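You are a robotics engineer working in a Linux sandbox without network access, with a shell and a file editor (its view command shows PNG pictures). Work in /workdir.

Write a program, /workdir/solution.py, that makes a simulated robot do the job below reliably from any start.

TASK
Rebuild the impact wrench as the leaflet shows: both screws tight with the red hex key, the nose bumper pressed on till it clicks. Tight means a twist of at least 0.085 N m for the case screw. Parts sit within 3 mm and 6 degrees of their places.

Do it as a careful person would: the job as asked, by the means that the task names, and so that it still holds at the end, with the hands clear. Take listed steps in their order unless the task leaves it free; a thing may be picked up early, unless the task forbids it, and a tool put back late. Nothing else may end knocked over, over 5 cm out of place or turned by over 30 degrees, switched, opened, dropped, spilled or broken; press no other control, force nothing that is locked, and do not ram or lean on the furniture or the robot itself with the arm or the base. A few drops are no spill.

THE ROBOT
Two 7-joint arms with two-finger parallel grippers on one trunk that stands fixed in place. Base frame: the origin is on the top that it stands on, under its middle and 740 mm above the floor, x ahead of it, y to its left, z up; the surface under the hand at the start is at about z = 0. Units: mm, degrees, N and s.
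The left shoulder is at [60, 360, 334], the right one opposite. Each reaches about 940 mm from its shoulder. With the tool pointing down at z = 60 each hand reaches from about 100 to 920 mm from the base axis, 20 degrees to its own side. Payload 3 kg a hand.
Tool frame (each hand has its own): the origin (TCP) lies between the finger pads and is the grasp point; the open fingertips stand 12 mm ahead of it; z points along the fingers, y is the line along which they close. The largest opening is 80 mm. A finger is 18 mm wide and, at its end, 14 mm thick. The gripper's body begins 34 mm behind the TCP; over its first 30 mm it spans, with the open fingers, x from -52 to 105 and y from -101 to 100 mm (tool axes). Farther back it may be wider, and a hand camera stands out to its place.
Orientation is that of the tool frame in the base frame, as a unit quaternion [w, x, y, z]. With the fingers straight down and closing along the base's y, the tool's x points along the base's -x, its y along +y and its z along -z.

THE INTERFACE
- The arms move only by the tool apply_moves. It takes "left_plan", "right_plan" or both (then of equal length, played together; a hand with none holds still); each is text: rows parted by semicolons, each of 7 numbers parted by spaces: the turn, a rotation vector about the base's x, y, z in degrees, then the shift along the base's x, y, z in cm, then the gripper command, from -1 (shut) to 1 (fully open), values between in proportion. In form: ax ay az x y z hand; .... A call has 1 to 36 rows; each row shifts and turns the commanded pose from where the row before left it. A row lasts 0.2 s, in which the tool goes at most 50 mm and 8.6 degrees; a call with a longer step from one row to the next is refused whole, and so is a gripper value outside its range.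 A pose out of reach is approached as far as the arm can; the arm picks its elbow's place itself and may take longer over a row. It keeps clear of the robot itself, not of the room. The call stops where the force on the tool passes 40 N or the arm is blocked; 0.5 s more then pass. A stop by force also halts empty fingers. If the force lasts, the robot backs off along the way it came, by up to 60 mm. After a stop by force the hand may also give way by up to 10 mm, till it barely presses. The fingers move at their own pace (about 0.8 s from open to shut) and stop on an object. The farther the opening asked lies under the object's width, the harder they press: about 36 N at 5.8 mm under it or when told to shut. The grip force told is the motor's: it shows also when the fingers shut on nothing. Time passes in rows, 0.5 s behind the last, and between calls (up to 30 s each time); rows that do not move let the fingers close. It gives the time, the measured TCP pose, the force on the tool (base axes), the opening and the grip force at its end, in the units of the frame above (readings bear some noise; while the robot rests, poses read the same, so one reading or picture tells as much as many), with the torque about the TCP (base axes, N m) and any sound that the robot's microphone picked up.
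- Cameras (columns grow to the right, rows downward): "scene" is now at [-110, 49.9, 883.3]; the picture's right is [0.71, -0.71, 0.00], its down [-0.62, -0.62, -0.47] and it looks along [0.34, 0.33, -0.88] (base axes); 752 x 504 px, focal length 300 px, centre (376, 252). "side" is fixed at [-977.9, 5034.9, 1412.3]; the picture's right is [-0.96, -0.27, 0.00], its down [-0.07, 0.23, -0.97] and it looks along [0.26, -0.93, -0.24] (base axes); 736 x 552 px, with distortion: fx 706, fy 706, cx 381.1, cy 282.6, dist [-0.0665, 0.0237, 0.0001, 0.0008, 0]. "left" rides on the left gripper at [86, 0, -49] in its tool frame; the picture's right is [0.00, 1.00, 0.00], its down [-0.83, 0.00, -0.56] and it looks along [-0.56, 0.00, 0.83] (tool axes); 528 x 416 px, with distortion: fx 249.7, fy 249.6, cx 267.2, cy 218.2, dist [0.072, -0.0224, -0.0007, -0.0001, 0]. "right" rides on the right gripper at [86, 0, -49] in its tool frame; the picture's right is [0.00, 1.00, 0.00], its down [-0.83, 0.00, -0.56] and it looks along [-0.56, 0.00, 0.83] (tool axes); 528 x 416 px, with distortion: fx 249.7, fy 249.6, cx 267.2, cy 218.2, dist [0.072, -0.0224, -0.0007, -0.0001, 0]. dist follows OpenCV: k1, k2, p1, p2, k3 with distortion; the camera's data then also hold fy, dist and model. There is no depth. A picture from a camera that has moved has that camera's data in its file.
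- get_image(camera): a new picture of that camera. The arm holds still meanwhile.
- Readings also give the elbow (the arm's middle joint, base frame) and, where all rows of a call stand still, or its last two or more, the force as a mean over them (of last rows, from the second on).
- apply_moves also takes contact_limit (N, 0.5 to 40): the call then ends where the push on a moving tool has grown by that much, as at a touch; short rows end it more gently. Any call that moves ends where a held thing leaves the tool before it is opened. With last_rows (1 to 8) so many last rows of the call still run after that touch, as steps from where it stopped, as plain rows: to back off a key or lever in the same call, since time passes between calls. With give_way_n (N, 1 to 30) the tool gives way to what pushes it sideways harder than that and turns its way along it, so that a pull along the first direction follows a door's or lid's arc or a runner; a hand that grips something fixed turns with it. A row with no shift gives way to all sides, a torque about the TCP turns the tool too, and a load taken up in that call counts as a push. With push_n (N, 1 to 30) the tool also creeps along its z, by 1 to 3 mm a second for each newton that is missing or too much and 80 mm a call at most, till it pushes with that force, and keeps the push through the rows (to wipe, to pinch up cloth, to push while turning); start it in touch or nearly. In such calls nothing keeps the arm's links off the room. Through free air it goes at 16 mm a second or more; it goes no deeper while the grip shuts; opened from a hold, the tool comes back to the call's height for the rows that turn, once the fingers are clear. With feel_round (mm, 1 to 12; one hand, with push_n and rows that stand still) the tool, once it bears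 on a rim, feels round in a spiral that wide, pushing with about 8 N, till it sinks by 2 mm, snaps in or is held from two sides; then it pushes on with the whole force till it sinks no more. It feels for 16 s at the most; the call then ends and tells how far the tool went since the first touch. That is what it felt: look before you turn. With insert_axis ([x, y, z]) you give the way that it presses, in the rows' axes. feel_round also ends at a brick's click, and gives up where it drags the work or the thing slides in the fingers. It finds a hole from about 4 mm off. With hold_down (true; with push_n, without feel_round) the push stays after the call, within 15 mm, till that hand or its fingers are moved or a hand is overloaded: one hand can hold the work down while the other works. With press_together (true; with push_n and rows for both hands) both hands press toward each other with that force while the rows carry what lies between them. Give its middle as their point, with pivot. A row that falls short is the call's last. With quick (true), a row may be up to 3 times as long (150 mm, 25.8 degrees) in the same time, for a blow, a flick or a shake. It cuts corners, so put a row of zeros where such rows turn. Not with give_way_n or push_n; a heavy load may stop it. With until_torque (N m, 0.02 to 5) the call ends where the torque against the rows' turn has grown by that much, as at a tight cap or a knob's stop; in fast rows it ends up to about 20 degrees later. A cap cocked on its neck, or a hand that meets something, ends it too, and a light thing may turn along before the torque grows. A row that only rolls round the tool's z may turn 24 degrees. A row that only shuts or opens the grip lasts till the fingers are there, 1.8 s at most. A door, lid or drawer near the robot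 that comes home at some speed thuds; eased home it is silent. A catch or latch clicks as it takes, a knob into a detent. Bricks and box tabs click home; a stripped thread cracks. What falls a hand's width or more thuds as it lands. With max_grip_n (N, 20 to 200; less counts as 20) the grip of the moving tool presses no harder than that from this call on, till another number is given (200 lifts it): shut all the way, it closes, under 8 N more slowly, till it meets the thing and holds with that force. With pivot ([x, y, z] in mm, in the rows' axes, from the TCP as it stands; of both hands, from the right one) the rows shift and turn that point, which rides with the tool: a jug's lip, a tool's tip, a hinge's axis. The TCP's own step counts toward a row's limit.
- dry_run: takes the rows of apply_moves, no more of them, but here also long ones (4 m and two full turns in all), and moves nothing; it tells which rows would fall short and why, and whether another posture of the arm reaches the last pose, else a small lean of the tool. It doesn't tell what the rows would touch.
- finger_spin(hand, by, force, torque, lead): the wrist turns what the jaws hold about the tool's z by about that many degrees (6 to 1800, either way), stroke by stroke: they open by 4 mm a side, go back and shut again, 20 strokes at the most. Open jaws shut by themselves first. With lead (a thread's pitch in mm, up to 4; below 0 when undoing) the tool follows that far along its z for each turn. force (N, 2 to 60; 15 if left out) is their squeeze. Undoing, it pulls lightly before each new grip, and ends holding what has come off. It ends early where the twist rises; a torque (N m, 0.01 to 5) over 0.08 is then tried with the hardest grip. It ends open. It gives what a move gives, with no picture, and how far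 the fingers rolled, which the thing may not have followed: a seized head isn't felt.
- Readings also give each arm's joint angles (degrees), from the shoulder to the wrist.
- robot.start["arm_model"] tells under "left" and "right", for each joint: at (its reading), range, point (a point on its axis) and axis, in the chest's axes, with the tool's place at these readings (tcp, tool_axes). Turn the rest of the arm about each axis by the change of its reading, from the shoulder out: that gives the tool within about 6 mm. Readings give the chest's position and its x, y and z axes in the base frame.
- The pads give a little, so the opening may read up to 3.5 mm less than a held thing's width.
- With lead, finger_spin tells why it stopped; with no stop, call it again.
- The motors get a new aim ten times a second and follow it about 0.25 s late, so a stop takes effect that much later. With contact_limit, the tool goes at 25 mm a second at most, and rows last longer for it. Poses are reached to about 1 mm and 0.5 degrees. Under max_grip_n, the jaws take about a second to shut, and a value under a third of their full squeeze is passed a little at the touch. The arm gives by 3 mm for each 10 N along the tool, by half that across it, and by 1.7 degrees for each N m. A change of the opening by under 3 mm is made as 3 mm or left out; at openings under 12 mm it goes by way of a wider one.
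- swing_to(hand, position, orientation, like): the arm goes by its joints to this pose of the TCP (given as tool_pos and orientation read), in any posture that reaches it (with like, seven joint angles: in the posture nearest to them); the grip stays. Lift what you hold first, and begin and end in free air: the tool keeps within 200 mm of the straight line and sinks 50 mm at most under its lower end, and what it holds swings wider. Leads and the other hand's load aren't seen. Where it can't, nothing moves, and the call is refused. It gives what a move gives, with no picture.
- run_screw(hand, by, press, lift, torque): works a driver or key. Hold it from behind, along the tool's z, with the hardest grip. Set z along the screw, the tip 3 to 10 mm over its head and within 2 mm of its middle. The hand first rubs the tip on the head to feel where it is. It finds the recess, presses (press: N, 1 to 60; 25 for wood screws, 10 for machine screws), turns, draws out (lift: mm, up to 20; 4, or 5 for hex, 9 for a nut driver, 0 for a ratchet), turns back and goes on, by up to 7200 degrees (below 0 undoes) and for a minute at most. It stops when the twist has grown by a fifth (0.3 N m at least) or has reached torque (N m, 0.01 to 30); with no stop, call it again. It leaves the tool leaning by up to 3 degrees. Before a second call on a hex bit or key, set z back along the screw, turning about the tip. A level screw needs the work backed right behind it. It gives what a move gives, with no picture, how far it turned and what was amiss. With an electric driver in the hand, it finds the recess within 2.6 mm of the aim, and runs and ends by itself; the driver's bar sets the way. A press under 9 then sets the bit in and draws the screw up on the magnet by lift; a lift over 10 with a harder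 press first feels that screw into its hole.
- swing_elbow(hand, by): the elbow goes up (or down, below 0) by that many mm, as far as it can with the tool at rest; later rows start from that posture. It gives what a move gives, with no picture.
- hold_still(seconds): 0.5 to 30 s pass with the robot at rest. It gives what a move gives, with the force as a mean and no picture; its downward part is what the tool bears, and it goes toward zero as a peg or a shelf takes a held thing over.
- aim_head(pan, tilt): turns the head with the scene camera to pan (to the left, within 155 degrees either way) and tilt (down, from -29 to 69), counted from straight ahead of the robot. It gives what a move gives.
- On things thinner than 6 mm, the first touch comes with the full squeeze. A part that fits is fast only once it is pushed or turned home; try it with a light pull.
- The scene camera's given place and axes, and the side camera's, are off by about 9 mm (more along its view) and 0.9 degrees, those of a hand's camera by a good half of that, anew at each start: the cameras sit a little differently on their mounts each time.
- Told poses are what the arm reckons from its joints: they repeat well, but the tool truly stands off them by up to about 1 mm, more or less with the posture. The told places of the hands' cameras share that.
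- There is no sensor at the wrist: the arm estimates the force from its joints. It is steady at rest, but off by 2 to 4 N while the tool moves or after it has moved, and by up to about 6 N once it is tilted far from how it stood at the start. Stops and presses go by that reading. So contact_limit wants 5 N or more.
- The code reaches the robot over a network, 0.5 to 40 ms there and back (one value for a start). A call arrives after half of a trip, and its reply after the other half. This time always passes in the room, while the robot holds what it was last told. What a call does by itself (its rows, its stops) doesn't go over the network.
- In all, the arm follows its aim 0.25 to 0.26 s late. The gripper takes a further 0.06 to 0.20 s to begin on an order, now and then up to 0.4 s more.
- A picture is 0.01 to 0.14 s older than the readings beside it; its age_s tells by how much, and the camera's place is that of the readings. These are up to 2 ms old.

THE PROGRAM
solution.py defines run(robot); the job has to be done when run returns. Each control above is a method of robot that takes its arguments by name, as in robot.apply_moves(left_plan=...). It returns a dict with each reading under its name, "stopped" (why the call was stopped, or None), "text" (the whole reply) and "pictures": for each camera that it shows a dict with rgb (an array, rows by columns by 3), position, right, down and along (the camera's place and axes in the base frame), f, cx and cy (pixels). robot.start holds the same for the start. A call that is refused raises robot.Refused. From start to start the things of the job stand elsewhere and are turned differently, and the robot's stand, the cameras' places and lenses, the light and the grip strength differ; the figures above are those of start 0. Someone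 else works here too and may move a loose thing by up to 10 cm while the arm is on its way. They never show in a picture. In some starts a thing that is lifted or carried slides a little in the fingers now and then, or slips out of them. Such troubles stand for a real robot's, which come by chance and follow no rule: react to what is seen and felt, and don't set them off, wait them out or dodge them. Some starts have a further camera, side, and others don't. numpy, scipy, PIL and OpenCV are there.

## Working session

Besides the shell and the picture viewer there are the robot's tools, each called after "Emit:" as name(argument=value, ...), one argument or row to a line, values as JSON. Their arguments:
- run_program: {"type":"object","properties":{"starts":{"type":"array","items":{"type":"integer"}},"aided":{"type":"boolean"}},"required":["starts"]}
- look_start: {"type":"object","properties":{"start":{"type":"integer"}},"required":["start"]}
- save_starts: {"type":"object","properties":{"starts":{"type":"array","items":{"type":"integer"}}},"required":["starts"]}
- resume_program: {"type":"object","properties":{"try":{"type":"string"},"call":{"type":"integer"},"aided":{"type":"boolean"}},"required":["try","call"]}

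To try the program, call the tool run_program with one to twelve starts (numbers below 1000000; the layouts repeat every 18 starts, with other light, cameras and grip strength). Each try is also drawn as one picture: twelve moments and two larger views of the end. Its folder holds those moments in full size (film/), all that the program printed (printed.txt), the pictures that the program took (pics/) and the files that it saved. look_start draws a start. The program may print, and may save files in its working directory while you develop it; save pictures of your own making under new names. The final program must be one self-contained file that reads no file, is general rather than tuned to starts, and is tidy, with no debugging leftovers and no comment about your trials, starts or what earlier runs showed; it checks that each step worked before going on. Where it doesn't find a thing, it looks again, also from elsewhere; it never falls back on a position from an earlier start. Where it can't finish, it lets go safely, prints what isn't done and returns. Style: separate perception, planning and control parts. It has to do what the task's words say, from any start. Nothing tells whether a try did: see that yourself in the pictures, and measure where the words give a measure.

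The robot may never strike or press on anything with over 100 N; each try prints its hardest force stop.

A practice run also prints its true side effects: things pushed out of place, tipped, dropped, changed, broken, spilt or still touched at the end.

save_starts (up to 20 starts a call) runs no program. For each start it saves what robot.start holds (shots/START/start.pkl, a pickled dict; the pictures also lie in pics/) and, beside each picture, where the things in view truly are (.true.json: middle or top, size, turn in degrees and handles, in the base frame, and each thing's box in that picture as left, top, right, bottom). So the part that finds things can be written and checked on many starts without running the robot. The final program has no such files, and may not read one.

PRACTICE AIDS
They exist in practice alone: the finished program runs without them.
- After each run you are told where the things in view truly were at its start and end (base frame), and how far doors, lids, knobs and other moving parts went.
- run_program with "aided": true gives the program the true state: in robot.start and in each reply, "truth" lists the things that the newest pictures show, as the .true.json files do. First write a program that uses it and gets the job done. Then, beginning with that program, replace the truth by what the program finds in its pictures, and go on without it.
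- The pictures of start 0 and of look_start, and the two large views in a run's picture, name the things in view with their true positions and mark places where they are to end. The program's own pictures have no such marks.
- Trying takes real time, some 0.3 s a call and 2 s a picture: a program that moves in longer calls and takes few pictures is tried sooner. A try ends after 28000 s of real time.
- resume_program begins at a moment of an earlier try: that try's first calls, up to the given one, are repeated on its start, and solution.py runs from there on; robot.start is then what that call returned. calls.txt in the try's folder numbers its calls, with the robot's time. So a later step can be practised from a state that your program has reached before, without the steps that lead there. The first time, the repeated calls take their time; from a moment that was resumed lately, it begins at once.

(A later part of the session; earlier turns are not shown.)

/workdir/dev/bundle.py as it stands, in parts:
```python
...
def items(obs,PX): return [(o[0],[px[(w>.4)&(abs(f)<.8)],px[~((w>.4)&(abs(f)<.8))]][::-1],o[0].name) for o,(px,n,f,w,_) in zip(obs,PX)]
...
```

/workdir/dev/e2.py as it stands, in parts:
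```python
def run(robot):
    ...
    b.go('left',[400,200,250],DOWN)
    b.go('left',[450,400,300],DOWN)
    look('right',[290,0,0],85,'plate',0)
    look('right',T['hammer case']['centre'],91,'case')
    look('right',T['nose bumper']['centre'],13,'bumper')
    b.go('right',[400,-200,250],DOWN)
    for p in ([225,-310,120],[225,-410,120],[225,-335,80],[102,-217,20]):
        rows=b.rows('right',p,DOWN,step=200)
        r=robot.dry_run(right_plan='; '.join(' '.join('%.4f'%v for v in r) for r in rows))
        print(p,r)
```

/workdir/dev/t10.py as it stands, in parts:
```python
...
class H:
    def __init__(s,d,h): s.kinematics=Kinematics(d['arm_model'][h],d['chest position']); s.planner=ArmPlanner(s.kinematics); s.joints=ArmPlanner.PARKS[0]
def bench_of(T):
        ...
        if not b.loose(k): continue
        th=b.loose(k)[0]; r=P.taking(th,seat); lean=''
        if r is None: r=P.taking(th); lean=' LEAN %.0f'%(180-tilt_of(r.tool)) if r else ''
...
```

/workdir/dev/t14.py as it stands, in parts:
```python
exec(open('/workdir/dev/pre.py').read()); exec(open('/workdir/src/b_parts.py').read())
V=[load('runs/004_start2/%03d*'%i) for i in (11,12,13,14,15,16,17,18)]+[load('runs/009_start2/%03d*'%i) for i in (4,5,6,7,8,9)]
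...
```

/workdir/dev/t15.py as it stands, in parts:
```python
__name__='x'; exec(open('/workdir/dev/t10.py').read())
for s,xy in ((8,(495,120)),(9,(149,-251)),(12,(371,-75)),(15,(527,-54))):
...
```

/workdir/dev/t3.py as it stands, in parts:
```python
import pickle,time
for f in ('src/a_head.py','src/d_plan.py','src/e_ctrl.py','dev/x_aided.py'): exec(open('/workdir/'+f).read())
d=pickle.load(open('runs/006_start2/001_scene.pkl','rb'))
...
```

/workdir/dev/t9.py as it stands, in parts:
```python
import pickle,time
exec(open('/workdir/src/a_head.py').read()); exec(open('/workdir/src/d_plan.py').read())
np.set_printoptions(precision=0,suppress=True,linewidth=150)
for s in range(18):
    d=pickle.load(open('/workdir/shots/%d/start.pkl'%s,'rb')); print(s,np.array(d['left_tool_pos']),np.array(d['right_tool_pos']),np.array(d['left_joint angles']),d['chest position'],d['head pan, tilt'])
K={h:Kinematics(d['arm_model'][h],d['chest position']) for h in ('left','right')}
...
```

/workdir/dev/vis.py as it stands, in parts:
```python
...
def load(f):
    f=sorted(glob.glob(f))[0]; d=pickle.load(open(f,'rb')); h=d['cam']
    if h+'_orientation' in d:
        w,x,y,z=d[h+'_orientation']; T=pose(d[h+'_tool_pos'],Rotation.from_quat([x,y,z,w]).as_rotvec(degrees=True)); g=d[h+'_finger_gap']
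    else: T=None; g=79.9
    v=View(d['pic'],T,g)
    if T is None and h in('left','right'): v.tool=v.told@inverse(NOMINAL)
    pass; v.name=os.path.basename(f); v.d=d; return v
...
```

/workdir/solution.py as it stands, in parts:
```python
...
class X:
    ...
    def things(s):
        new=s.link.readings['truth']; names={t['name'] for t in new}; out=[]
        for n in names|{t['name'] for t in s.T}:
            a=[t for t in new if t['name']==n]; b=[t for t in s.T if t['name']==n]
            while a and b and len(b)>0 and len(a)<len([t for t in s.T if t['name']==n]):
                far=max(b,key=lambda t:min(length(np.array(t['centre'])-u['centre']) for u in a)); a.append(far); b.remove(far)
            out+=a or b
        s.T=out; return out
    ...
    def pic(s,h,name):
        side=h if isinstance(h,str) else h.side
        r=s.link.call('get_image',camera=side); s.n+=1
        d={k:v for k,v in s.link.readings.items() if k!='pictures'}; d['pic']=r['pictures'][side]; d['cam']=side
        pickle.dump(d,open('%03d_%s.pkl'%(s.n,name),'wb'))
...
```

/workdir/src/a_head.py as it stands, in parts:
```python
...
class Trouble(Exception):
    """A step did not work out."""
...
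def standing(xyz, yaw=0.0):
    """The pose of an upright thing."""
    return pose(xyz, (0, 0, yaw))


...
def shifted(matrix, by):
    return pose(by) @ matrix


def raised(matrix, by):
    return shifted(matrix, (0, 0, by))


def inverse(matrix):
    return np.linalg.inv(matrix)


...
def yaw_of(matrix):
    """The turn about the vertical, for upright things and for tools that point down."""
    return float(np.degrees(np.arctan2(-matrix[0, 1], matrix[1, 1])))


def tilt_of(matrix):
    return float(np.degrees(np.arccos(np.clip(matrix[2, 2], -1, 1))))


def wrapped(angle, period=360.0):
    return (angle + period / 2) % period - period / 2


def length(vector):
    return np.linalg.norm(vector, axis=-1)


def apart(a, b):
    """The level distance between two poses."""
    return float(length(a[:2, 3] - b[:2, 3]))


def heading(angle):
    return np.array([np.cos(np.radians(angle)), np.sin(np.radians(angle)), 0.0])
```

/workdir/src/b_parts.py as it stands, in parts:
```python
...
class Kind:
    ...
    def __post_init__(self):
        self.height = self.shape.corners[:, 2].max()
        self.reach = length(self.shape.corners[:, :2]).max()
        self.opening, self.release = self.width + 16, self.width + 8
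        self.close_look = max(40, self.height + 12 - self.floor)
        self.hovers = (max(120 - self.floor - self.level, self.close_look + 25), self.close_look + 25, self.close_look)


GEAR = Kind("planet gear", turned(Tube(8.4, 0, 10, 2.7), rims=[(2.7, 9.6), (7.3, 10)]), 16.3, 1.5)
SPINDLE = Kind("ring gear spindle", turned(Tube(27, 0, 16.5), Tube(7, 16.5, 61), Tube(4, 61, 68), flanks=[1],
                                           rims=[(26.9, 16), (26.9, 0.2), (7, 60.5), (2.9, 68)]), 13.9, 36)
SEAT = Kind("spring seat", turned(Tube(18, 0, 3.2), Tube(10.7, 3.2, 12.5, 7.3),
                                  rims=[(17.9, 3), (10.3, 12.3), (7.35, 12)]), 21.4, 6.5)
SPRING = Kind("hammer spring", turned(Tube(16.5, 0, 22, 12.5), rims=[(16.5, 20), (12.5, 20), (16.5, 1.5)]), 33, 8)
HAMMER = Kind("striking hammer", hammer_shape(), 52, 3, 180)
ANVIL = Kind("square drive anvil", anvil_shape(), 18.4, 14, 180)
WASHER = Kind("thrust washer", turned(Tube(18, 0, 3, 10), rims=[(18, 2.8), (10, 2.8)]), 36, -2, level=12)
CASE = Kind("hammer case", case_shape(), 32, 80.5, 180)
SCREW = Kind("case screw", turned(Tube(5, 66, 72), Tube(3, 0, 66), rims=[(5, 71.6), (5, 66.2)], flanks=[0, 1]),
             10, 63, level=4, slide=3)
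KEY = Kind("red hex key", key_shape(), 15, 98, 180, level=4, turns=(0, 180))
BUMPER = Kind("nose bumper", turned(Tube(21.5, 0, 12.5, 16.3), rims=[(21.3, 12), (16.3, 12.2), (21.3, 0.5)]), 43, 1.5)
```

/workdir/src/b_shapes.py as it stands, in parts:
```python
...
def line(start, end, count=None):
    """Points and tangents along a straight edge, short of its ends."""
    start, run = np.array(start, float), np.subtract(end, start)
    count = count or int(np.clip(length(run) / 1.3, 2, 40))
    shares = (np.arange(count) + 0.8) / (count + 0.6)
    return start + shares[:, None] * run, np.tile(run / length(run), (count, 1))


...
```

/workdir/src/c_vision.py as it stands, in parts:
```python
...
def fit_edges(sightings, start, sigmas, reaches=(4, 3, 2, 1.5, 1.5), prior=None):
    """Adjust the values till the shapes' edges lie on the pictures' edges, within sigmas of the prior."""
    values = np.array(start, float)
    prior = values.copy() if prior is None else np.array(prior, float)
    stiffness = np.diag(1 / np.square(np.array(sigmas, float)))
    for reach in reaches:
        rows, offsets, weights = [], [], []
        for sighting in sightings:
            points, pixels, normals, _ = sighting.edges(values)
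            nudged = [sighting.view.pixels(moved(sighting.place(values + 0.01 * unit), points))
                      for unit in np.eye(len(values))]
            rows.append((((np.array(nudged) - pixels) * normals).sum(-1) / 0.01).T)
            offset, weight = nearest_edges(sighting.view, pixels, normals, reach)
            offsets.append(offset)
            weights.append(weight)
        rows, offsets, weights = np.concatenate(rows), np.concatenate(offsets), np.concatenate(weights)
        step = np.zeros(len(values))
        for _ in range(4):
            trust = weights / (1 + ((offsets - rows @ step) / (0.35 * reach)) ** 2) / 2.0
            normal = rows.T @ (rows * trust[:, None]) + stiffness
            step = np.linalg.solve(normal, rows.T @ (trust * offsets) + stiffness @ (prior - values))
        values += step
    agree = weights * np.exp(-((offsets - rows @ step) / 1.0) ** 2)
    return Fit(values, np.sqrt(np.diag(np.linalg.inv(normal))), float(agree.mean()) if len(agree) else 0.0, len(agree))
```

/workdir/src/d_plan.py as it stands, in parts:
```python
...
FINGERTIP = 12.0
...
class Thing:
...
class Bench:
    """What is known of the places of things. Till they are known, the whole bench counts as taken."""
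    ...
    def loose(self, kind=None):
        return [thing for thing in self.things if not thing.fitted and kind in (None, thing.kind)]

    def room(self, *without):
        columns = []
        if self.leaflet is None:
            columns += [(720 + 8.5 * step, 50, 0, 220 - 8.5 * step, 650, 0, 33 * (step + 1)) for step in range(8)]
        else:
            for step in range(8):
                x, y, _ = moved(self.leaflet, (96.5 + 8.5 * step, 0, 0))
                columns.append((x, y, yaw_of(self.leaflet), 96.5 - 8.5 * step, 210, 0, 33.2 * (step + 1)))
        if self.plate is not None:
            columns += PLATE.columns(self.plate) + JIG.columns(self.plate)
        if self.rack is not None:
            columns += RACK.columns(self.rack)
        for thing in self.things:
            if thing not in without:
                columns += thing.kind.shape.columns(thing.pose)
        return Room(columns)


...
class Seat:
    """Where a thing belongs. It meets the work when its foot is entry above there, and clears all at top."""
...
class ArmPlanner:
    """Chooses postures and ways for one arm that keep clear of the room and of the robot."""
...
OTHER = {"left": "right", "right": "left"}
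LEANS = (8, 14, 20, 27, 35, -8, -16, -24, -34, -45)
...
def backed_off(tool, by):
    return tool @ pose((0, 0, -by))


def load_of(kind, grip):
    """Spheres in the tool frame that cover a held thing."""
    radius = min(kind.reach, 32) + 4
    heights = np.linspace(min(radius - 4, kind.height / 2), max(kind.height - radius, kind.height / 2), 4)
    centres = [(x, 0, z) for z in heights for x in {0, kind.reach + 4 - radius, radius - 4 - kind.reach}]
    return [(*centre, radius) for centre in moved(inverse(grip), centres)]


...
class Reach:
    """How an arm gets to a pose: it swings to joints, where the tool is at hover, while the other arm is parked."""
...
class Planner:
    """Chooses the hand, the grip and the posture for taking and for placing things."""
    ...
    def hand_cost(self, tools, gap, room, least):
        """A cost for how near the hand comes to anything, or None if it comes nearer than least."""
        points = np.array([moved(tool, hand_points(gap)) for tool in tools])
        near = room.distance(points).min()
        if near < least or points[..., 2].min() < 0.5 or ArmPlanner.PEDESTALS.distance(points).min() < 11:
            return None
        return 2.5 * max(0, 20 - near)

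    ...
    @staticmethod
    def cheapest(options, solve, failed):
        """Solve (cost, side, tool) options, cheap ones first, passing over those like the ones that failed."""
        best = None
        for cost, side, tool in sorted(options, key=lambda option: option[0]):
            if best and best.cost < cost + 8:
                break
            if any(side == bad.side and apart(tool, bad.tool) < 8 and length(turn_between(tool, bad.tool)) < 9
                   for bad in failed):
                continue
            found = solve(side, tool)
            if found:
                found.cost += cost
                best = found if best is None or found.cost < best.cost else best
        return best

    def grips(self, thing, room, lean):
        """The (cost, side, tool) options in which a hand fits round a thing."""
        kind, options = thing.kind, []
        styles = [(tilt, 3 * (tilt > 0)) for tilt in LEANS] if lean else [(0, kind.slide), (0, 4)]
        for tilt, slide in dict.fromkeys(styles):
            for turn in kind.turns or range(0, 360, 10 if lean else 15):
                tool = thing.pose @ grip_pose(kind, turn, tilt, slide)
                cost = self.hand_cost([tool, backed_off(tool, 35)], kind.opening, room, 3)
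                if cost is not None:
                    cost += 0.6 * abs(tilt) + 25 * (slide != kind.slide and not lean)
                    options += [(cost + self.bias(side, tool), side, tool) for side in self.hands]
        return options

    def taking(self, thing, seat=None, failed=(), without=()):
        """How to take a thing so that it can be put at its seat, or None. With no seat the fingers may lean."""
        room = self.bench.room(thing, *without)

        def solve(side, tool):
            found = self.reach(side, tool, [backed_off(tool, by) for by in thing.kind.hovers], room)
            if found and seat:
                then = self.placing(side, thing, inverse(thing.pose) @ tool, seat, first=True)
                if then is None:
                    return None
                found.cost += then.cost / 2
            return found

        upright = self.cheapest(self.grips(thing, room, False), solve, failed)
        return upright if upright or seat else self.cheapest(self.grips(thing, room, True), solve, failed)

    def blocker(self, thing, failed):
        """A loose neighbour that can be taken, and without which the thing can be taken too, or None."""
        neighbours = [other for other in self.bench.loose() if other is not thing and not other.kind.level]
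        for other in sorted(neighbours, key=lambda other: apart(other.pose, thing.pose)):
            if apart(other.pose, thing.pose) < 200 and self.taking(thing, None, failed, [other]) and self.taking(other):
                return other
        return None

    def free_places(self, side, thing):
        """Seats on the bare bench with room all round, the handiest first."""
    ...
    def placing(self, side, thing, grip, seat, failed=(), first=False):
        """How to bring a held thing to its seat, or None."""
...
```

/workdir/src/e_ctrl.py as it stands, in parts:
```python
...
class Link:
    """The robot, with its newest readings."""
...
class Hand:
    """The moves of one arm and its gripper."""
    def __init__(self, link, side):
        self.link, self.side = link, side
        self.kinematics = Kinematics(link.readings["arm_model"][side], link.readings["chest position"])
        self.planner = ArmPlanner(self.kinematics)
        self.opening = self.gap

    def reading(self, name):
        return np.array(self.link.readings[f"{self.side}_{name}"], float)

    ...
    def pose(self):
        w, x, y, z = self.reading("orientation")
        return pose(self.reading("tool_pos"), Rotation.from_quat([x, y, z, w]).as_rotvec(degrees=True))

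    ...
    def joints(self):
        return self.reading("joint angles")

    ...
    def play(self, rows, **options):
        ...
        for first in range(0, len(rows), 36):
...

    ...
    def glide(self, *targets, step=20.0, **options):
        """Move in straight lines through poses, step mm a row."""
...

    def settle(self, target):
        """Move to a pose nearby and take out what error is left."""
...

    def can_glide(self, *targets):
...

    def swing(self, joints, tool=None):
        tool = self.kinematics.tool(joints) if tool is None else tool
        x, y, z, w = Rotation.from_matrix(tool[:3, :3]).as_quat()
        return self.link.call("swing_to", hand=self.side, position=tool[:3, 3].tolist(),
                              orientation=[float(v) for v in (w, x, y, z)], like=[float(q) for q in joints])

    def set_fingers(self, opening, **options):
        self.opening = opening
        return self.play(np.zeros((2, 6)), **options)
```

```bash
cd /workdir && python3 - <<'EOF'
s=open('src/d_plan.py').read()
s=s.replace('''        """How to take a thing so that it can be put at its seat, or None. With no seat the fingers may lean."""''','''        """How to take a thing so that it can be put at its seat, if it has one, or None."""''')
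s=s.replace('''        upright = self.cheapest(self.grips(thing, room, False), solve, failed)
        return upright if upright or seat else self.cheapest(self.grips(thing, room, True), solve, failed)
''','''        best = self.cheapest(self.grips(thing, room, False), solve, failed)
        if (best is None or best.cost > 70) and thing.kind is not KEY:
            best = self.cheapest(self.grips(thing, room, True), solve, failed, best)
        return best
''')
s=s.replace('''    def cheapest(options, solve, failed):
        """Solve (cost, side, tool) options, cheap ones first, passing over those like the ones that failed."""
        best = None
''','''    def cheapest(options, solve, failed, best=None):
        """Solve (cost, side, tool) options, cheap ones first, passing over those like the ones that failed."""
''')
s=s.replace("cost += 0.6 * abs(tilt) + 25 * (slide != kind.slide and not lean)","cost += abs(tilt) + 20 * (lean or slide != kind.slide)")
s=s.replace("styles = [(tilt, 3 * (tilt > 0)) for tilt in LEANS]","styles = [(tilt, max(kind.slide, 3 * (tilt > 0))) for tilt in LEANS]")
open('src/d_plan.py','w').write(s)
s=open('dev/t10.py').read()
s=s.replace("r=P.taking(th,seat); lean=''","r=P.taking(th,seat); lean='/%.0f'%(180-tilt_of(r.tool)) if r and tilt_of(r.tool)<179 else ''").replace('LEAN','FETCH')
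open('dev/t10.py','w').write(s)

s=open('src/e_ctrl.py').read()
s=s.replace('''        self.opening = self.gap

''','''        self.opening = self.gap
        self.held = self.grip = None

''')
a=s.index('    def swing(self'); b=s.index('    def set_fingers')
s=s[:a]+'''    def swing(self, joints, tool=None):
        """Go to a posture joint by joint, in pieces that keep near a straight line."""
        start, end = self.pose, self.kinematics.tool(joints) if tool is None else tool
        half = (self.joints + joints) / 2
        middle, small = self.kinematics.tool(half)[:3, 3], np.abs(joints - self.joints).max() < 20
        if small or (length(middle - (start + end)[:3, 3] / 2) < 130 and middle[2] > min(start[2, 3], end[2, 3]) - 30):
            x, y, z, w = Rotation.from_matrix(end[:3, :3]).as_quat()
            try:
                reply = self.link.call("swing_to", hand=self.side, position=end[:3, 3].tolist(),
                                       orientation=[float(v) for v in (w, x, y, z)], like=[float(q) for q in joints])
                if reply["stopped"]:
                    raise Trouble(f"the {self.side} arm was stopped: {reply['stopped']}")
                return
            except self.link.robot.Refused as refusal:
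                if small:
                    raise Trouble(f"the {self.side} arm cannot go that way: {refusal}") from refusal
        self.swing(half)
        self.swing(joints, tool)

'''+s[b:]
open('src/e_ctrl.py','w').write(s)
EOF
cat > src/f_work.py <<'EOF'


class Worker:
    """Takes things, carries them and puts them in their seats."""

    def __init__(self, robot):
        self.link = Link(robot)
        self.hands = {side: Hand(self.link, side) for side in OTHER}
        self.bench = Bench()
        self.planner = Planner(self.hands, self.bench)
        self.eyes = Eyes(self.link, self.bench)

    def travel(self, hand, joints, tool=None):
        other = self.hands[OTHER[hand.side]]
        load = load_of(hand.held.kind, hand.grip) if hand.held else ()
        room, body = self.bench.room(hand.held), other.planner.body(other.joints)
        way = (hand.planner.way(hand.joints, joints, [Bench.COVER, room], body, load, 120)
               or hand.planner.way(hand.joints, joints, [room], body, load))
        if way is None:
            raise Trouble(f"the {hand.side} arm has no free way")
        for stop in way[:-1]:
            hand.swing(stop)
        hand.swing(way[-1], tool)

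    def park(self, hand, joints=ArmPlanner.PARKS[0]):
        if np.abs(hand.joints - joints).max() > 10:
            self.travel(hand, joints)

    def go(self, reach):
        self.park(self.hands[OTHER[reach.side]], reach.park)
        self.travel(self.hands[reach.side], reach.joints, reach.hover)

    def rise(self, hand, height):
        """Go straight up till the fingers, or what they hold, are at that height, or as far as the arm can."""
        lowest = (hand.pose @ inverse(hand.grip))[2, 3] if hand.held else hand.pose[2, 3] - FINGERTIP
        for share in (1, 0.7, 0.4):
            target = raised(hand.pose, share * (height - lowest))
            if height > lowest + 5 and hand.can_glide(target):
                return hand.glide(target)

    def grasp(self, thing, reach):
        """Try one grip. Whether the thing is now held; it is not if it was not where it was thought to be."""
        hand, kind, planned = self.hands[reach.side], thing.kind, thing.pose
        grip = inverse(planned) @ reach.tool
        self.go(reach)
        hand.set_fingers(kind.opening)
        for close in (False, True):
            if close:
                hand.glide(backed_off(thing.pose @ grip, kind.close_look))
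            self.eyes.find(hand, thing)
            tool = thing.pose @ grip
            room = self.bench.room(thing)
            if (apart(thing.pose, planned) > 12 or abs(wrapped(yaw_of(thing.pose) - yaw_of(planned))) > 15
                    or self.planner.hand_cost([tool, backed_off(tool, 35)], kind.opening, room, 1.5) is None):
                self.rise(hand, 120)
                return False
        if not hand.can_glide(tool):
            self.rise(hand, 120)
            raise Trouble("the grip is out of reach")
        if not hand.glide(tool, step=5, contact_limit=8)["stopped"]:
            hand.settle(tool)
            hand.set_fingers(0)
            if -4.5 < hand.gap - kind.width < 2:
                hand.held, hand.grip = thing, inverse(thing.pose) @ hand.pose
                self.eyes.in_hand(hand)
                hand.glide(raised(hand.pose, kind.lift), step=10)
                self.rise(hand, 120)
                return True
            hand.set_fingers(kind.opening)
        hand.glide(backed_off(tool, kind.close_look))
        self.rise(hand, 120)
        raise Trouble(f"the fingers did not get round the {kind.name}")

    def take(self, thing, seat=None):
        """Take a thing, if need be after getting it, or what is in the way, to a free place. Gives the hand."""
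        failed = []
        for _ in range(10):
            reach = self.planner.taking(thing, seat, failed)
            if reach is None:
                self.make_room(thing, failed, fetch=seat is not None)
                continue
            try:
                if self.grasp(thing, reach):
                    return self.hands[reach.side]
            except Trouble:
                failed.append(reach)
        raise Trouble(f"could not take the {thing.kind.name}")

    def make_room(self, thing, failed, fetch):
        if not (fetch and not thing.kind.level and self.planner.taking(thing, None, failed)):
            thing = self.planner.blocker(thing, failed)
        if thing is None:
            raise Trouble("there is no room for the hand")
        self.set_down(self.take(thing))

    def set_down(self, hand):
        for seat in self.planner.free_places(hand.side, hand.held):
            if self.planner.placing(hand.side, hand.held, hand.grip, seat, first=True):
                return self.let_go(hand, self.insert(hand, seat))
        raise Trouble(f"there is no free place for the {hand.held.kind.name}")

    def bring(self, hand, seat):
        """Carry the held thing to above its seat. Gives the pose that it is to have there."""
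        failed = []
        for _ in range(5):
            reach = self.planner.placing(hand.side, hand.held, hand.grip, seat, failed)
            if reach is None:
                break
            try:
                self.go(reach)
                if hand.can_glide(reach.tool):
                    return reach.tool @ inverse(hand.grip)
            except Trouble:
                pass
            failed.append(reach)
        raise Trouble(f"could not bring the {hand.held.kind.name} to its place")

    def line_up(self, hand, goal, height):
        """Hold the thing that high above its goal, going by what the camera sees. Gives the tool's pose at the goal."""
        target = self.eyes.aim(hand, goal)
        hand.glide(raised(target, height + 2), step=10)
        target = self.eyes.aim(hand, goal)
        hand.settle(raised(target, height))
        return target

    def insert(self, hand, seat):
        """Lower the held thing into its seat. Gives its pose there."""
        goal = self.bring(hand, seat)
        for _ in range(3):
            target = self.line_up(hand, goal, seat.entry + 3)
            hand.glide(raised(target, -3), step=1.5, contact_limit=6)
            if hand.pose[2, 3] - target[2, 3] > 2:
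                hand.play(np.zeros((3, 6)), push_n=10, feel_round=3, insert_axis=[0, 0, -1])
            if hand.pose[2, 3] - target[2, 3] < 2:
                return goal
            hand.glide(raised(target, seat.top + 10), step=10)
        raise Trouble(f"the {hand.held.kind.name} does not go in")

    def let_go(self, hand, where):
        thing = hand.held
        thing.pose, hand.held = where, None
        hand.set_fingers(thing.kind.release)
        hand.glide(raised(hand.pose, 15), step=8)
        self.rise(hand, max(125, self.bench.height_at(where) + 25))
        self.eyes.find(hand, thing)

    def fit(self, kind, seat):
        thing = min(self.bench.loose(kind), key=lambda thing: apart(thing.pose, seat.pose))
        hand = self.take(thing, seat)
        self.let_go(hand, self.insert(hand, seat))
        thing.fitted = True
EOF
python3 - <<'EOF'
s=open('/workdir/src/d_plan.py').read()
s=s.replace('''    def room(self, *without):''','''    def height_at(self, where):
        """The top of what stands near a place."""
        return max(thing.pose[2, 3] + thing.kind.height for thing in self.things if apart(thing.pose, where) < 50)

    def room(self, *without):''')
open('/workdir/src/d_plan.py','w').write(s)
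s=open('/workdir/src/b_parts.py').read()
s=s.replace("        self.close_look = max(40,","        self.lift = 55 if self.level == 4 else 15\n        self.close_look = max(40,")
open('/workdir/src/b_parts.py','w').write(s)
EOF
cat > dev/trace.py <<'EOF'

# ---- development only: logging
import pickle,time,functools
np.set_printoptions(precision=1,suppress=True,linewidth=170)
LOG=open('log.txt','w'); STATE=dict(n=0,tag='',depth=0,t=0)
def log(*a): print('%6.1f'%STATE['t'],'  '*STATE['depth'],*a,file=LOG,flush=True)
def brief(x):
    if isinstance(x,np.ndarray) and x.shape==(4,4): return '<%.1f %.1f %.1f y%.1f t%.1f>'%(*x[:3,3],yaw_of(x),min(tilt_of(x),180-tilt_of(x)))
    if isinstance(x,Thing): return x.kind.name.split()[-1]+brief(x.pose)
    if isinstance(x,Kind): return x.name
    if isinstance(x,Hand): return x.side
    if isinstance(x,Reach): return 'Reach(%s %s hover%.0f c%.0f q%s)'%(x.side,brief(x.tool),length(x.hover[:3,3]-x.tool[:3,3]),x.cost,x.joints.round())
    if isinstance(x,Seat): return 'seat'+brief(x.pose)
    if isinstance(x,dict): return 'reply'
    if isinstance(x,(list,tuple)): return '['+' '.join(map(brief,x))+']'
    if isinstance(x,float): return '%.2f'%x
    return str(x)[:90]
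def traced(cls,*names):
    for name in names:
        def wrap(f,name=name):
            def g(self,*a,**k):
                log('>',name,*map(brief,a)); STATE['depth']+=1; old=STATE['tag']; STATE['tag']=name+''.join('_'+x.kind.name.split()[-1] for x in [y.held if isinstance(y,Hand) else y for y in a] if isinstance(x,Thing))[:12]
                try: r=f(self,*a,**k)
                except Exception as e: log('!!',name,repr(e)); raise
                finally: STATE['depth']-=1; STATE['tag']=old
                if r is not None: log('<',name,brief(r))
                return r
            return g
        if hasattr(cls,name): setattr(cls,name,wrap(getattr(cls,name)))
_call=Link.call
def call(self,name,**k):
    STATE['n']+=1
    try: r=_call(self,name,**k)
    except Exception as e: log('#%d'%STATE['n'],name,'REFUSED',str(e)[:300]); raise
    R=self.readings; STATE['t']=R['time']
    side=k.get('hand') or ('left' if 'left_plan' in k else 'right' if 'right_plan' in k else None)
    if name=='get_image':
        d={a:b for a,b in R.items() if a not in('pictures',)}; d['pic']=r['pictures'][k['camera']]; d['cam']=k['camera']; d.update(STATE.get('extra',lambda:{})())
        pickle.dump(d,open('%04d_%s.pkl'%(STATE['n'],STATE['tag']),'wb'))
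    elif name=='dry_run':
        if 'short' in r['text']: log('#%d dry'%STATE['n'],r['text'][:260].replace('\n',' | '))
    elif side:
        rest=[l for l in r['text'].split('\n') if not l.startswith(('chest','head','left_','right_','time','left m','right m'))]
        w,x,y,z=R[side+'_orientation']; T=pose(R[side+'_tool_pos'],Rotation.from_quat([x,y,z,w]).as_rotvec(degrees=True))
        log('#%d'%STATE['n'],name[:5],side[0],brief(T),'F',np.array(R[side+'_contact_force']),'gap',R[side+'_finger_gap'],{a:b for a,b in k.items() if a not in('hand','left_plan','right_plan','position','orientation','like','insert_axis')} or '',
            'dq%.0f'%np.abs(np.array(k['like'])-R[side+'_joint angles']).max() if 'like' in k else '',' | '.join(rest).replace('the force on the tool changed by as much as was asked','TOUCH').split('; the commanded pose')[0][:500])
    return r
Link.call=call
traced(Worker,'fit','take','grasp','make_room','set_down','bring','insert','let_go','tighten','park')
traced(Eyes,'find','aim','in_hand','survey')
EOF
cat > dev/stub.py <<'EOF'

KINDS={k.name:k for k in (GEAR,SPINDLE,SEAT,SPRING,HAMMER,ANVIL,WASHER,CASE,SCREW,KEY,BUMPER)}
class Eyes:
    def __init__(s,link,bench): s.link,s.bench=link,bench
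    def pose_of(s,t): return standing((*t['centre'][:2],t['foot_top_z'][0]),t['yaw'] if KINDS[t['name']].period else 0)
    def absorb(s,T,skip=None):
        b=s.bench
        for t in T:
            if t['name']=='leaflet': b.leaflet=standing((*t['centre'][:2],0),t['yaw']+90)@pose((-96.5,0,0))
        for name,k in KINDS.items():
            new=[t for t in T if t['name']==name]; old=[t for t in b.things if t.kind is k]
            while new:
                if old:
                    t,o=min(((t,o) for t in new for o in old),key=lambda a:length(s.pose_of(a[0])[:3,3]-a[1].pose[:3,3])); old.remove(o)
                    if o is not skip and not o.fitted:
                        if apart(o.pose,s.pose_of(t))>3: log('MOVED',brief(o),t)
                        o.pose=s.pose_of(t)
                else: t=new[0]; b.things.append(Thing(k,s.pose_of(t)))
                new.remove(t)
        f=[t.pose[1,3]+{WASHER:125,KEY:310}[t.kind] for t in b.things if t.kind in (WASHER,KEY) and abs(t.pose[2,3]-t.kind.level)<1]
        if b.plate is None and f: b.plate=pose((285,f[0],70)); b.rack=pose((225,f[0]-310,0))
    def shot(s,cam,skip=None):
        T=s.link.call('get_image',camera=cam)['truth']; s.absorb(T,skip); return T
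    def near(s,T,k,p): return min([t for t in T if t['name']==k.name],key=lambda t:length(np.array(t['centre'])-p),default=None)
    def find(s,hand,thing): log('truth',s.near(s.shot(hand.side),thing.kind,thing.pose[:3,3]))
    def in_hand(s,hand): log('truth',s.near(s.shot(hand.side,hand.held),hand.held.kind,hand.pose[:3,3]))
    def aim(s,hand,goal):
        k=hand.held.kind; t=s.near(s.shot(hand.side,hand.held),k,hand.pose[:3,3]); guess=hand.pose@inverse(hand.grip)
        if t:
            off=np.r_[t['centre'][:2],t['foot_top_z'][0]]-guess[:3,3]; log('truth',t,'off',off)
            turn=wrapped(t['yaw']-yaw_of(guess),180) if k.period else 0
            hand.grip=inverse(shifted(guess,off*(np.abs(off)>.6)*.8)@standing((0,0,0),turn*(abs(turn)>.7)))@hand.pose
        return goal@hand.grip
def seats_of(C):
    return [(GEAR,Seat(C@standing(13.5*heading(a),a),12,12)) for a in (0,120,240)]+[(SPINDLE,Seat(C,12,12)),(SEAT,Seat(raised(C,16.7),51,51)),(SPRING,Seat(raised(C,20),48,48)),(HAMMER,Seat(C@standing((0,0,41),90),27,27)),(ANVIL,Seat(C@standing((0,0,61),90),8,8)),(WASHER,Seat(raised(C,70.5),40,40)),(CASE,Seat(C@standing((0,0,0),90),110,110)),(SCREW,Seat(C@pose((0,41,9)),48,101)),(SCREW,Seat(C@pose((0,-41,9)),48,101)),(BUMPER,Seat(raised(C,79),12,31))]
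def begin(robot):
    w=Worker(robot); w.eyes.absorb(robot.start['truth'])
    for h in w.hands.values(): w.park(h)
    w.link.call('aim_head',pan=0,tilt=69); w.eyes.shot('scene'); log([brief(t) for t in w.bench.things]); return w
EOF
cat > dev/mk.sh <<'EOF'
#!/bin/bash
# mk.sh experiment : aided build
cd /workdir; cat src/a_head.py src/b_shapes.py src/b_parts.py src/c_vision.py src/d_plan.py src/e_ctrl.py dev/stub.py src/f_work.py dev/trace.py dev/$1.py > solution.py; python3 -c "import ast;ast.parse(open('solution.py').read())"
EOF
chmod +x dev/mk.sh
cat > dev/e10.py <<'EOF'
def run(robot):
    w=begin(robot)
    for k,seat in seats_of(w.bench.plate)[:10]:
        try: w.fit(k,seat)
        except Trouble as e: print(k.name,e); return
EOF
dev/mk.sh e10; python3 - <<'EOF'
import json,glob
for f in glob.glob('/workdir/shots/2/pics/*scene.true.json'):
    print([(t['name'],t['size'],t['yaw']) for t in json.load(open(f))['things'] if t['name'] in('striking hammer','square drive anvil','hammer case')])
EOF
```

```text
[('striking hammer', [52.0, 52.0, 26.0], 177.0), ('square drive anvil', [22.0, 47.0, 49.0], 147.0), ('hammer case', [97.0, 62.0, 91.0], -172.0)]
```

Emit:
run_program(
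  starts=[2],
  aided=true,
)

```text
start 2: the program ran to its end; ended at 328 s after 306 calls; force stops 0; side effects: none; picture: runs/015_start2/film.png
truly, at the start (base frame, mm): planet gear middle [488.0, 207.0, 5.0], turned 170.0 degrees; planet gear middle [204.0, -68.0, 5.0], turned -76.0 degrees; planet gear middle [524.0, 251.0, 5.0], turned -5.0 degrees; ring gear spindle middle [336.0, 144.0, 34.0], turned -145.0 degrees; spring seat middle [157.0, 127.0, 6.0], turned 157.0 degrees; hammer spring middle [102.0, 217.0, 11.0], turned -16.0 degrees; striking hammer middle [296.0, 279.0, 13.0], turned 177.0 degrees; square drive anvil middle [506.0, 84.0, 25.0], turned 147.0 degrees; thrust washer middle [290.0, -125.0, 14.0], turned -90.0 degrees; hammer case middle [379.0, -139.0, 46.0], turned -172.0 degrees; case screw middle [225.0, -185.0, 40.0], turned -90.0 degrees; case screw middle [225.0, -235.0, 40.0], turned -90.0 degrees; nose bumper middle [349.0, -284.0, 6.0], turned -13.0 degrees; leaflet middle [648.0, -86.0, 133.0], turned -91.0 degrees; red hex key middle [225.0, -310.0, 62.0], turned 0.0 degrees
truly, at the end (base frame, mm): planet gear middle [278.0, 11.0, 75.0], turned -144.0 degrees; planet gear middle [299.0, 0.0, 75.0], turned -121.0 degrees; planet gear middle [278.0, -12.0, 75.0], turned -50.0 degrees; ring gear spindle middle [285.0, 0.0, 104.0], turned -145.0 degrees; spring seat middle [285.0, 0.0, 92.0], turned -143.0 degrees; hammer spring middle [285.0, 0.0, 100.0], turned -36.0 degrees; striking hammer middle [285.0, 0.0, 125.0], turned 90.0 degrees; square drive anvil middle [285.0, 0.0, 155.0], turned 90.0 degrees; thrust washer middle [285.0, 0.0, 140.0], turned -30.0 degrees; hammer case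 middle [285.0, 0.0, 116.0], turned 90.0 degrees; case screw middle [225.0, -185.0, 40.0], turned -90.0 degrees; case screw middle [225.0, -235.0, 40.0], turned -90.0 degrees; nose bumper middle [349.0, -284.0, 6.0], turned -13.0 degrees; red hex key middle [225.0, -310.0, 62.0], turned 0.0 degrees; leaflet middle [648.0, -86.0, 133.0], turned -91.0 degrees
```

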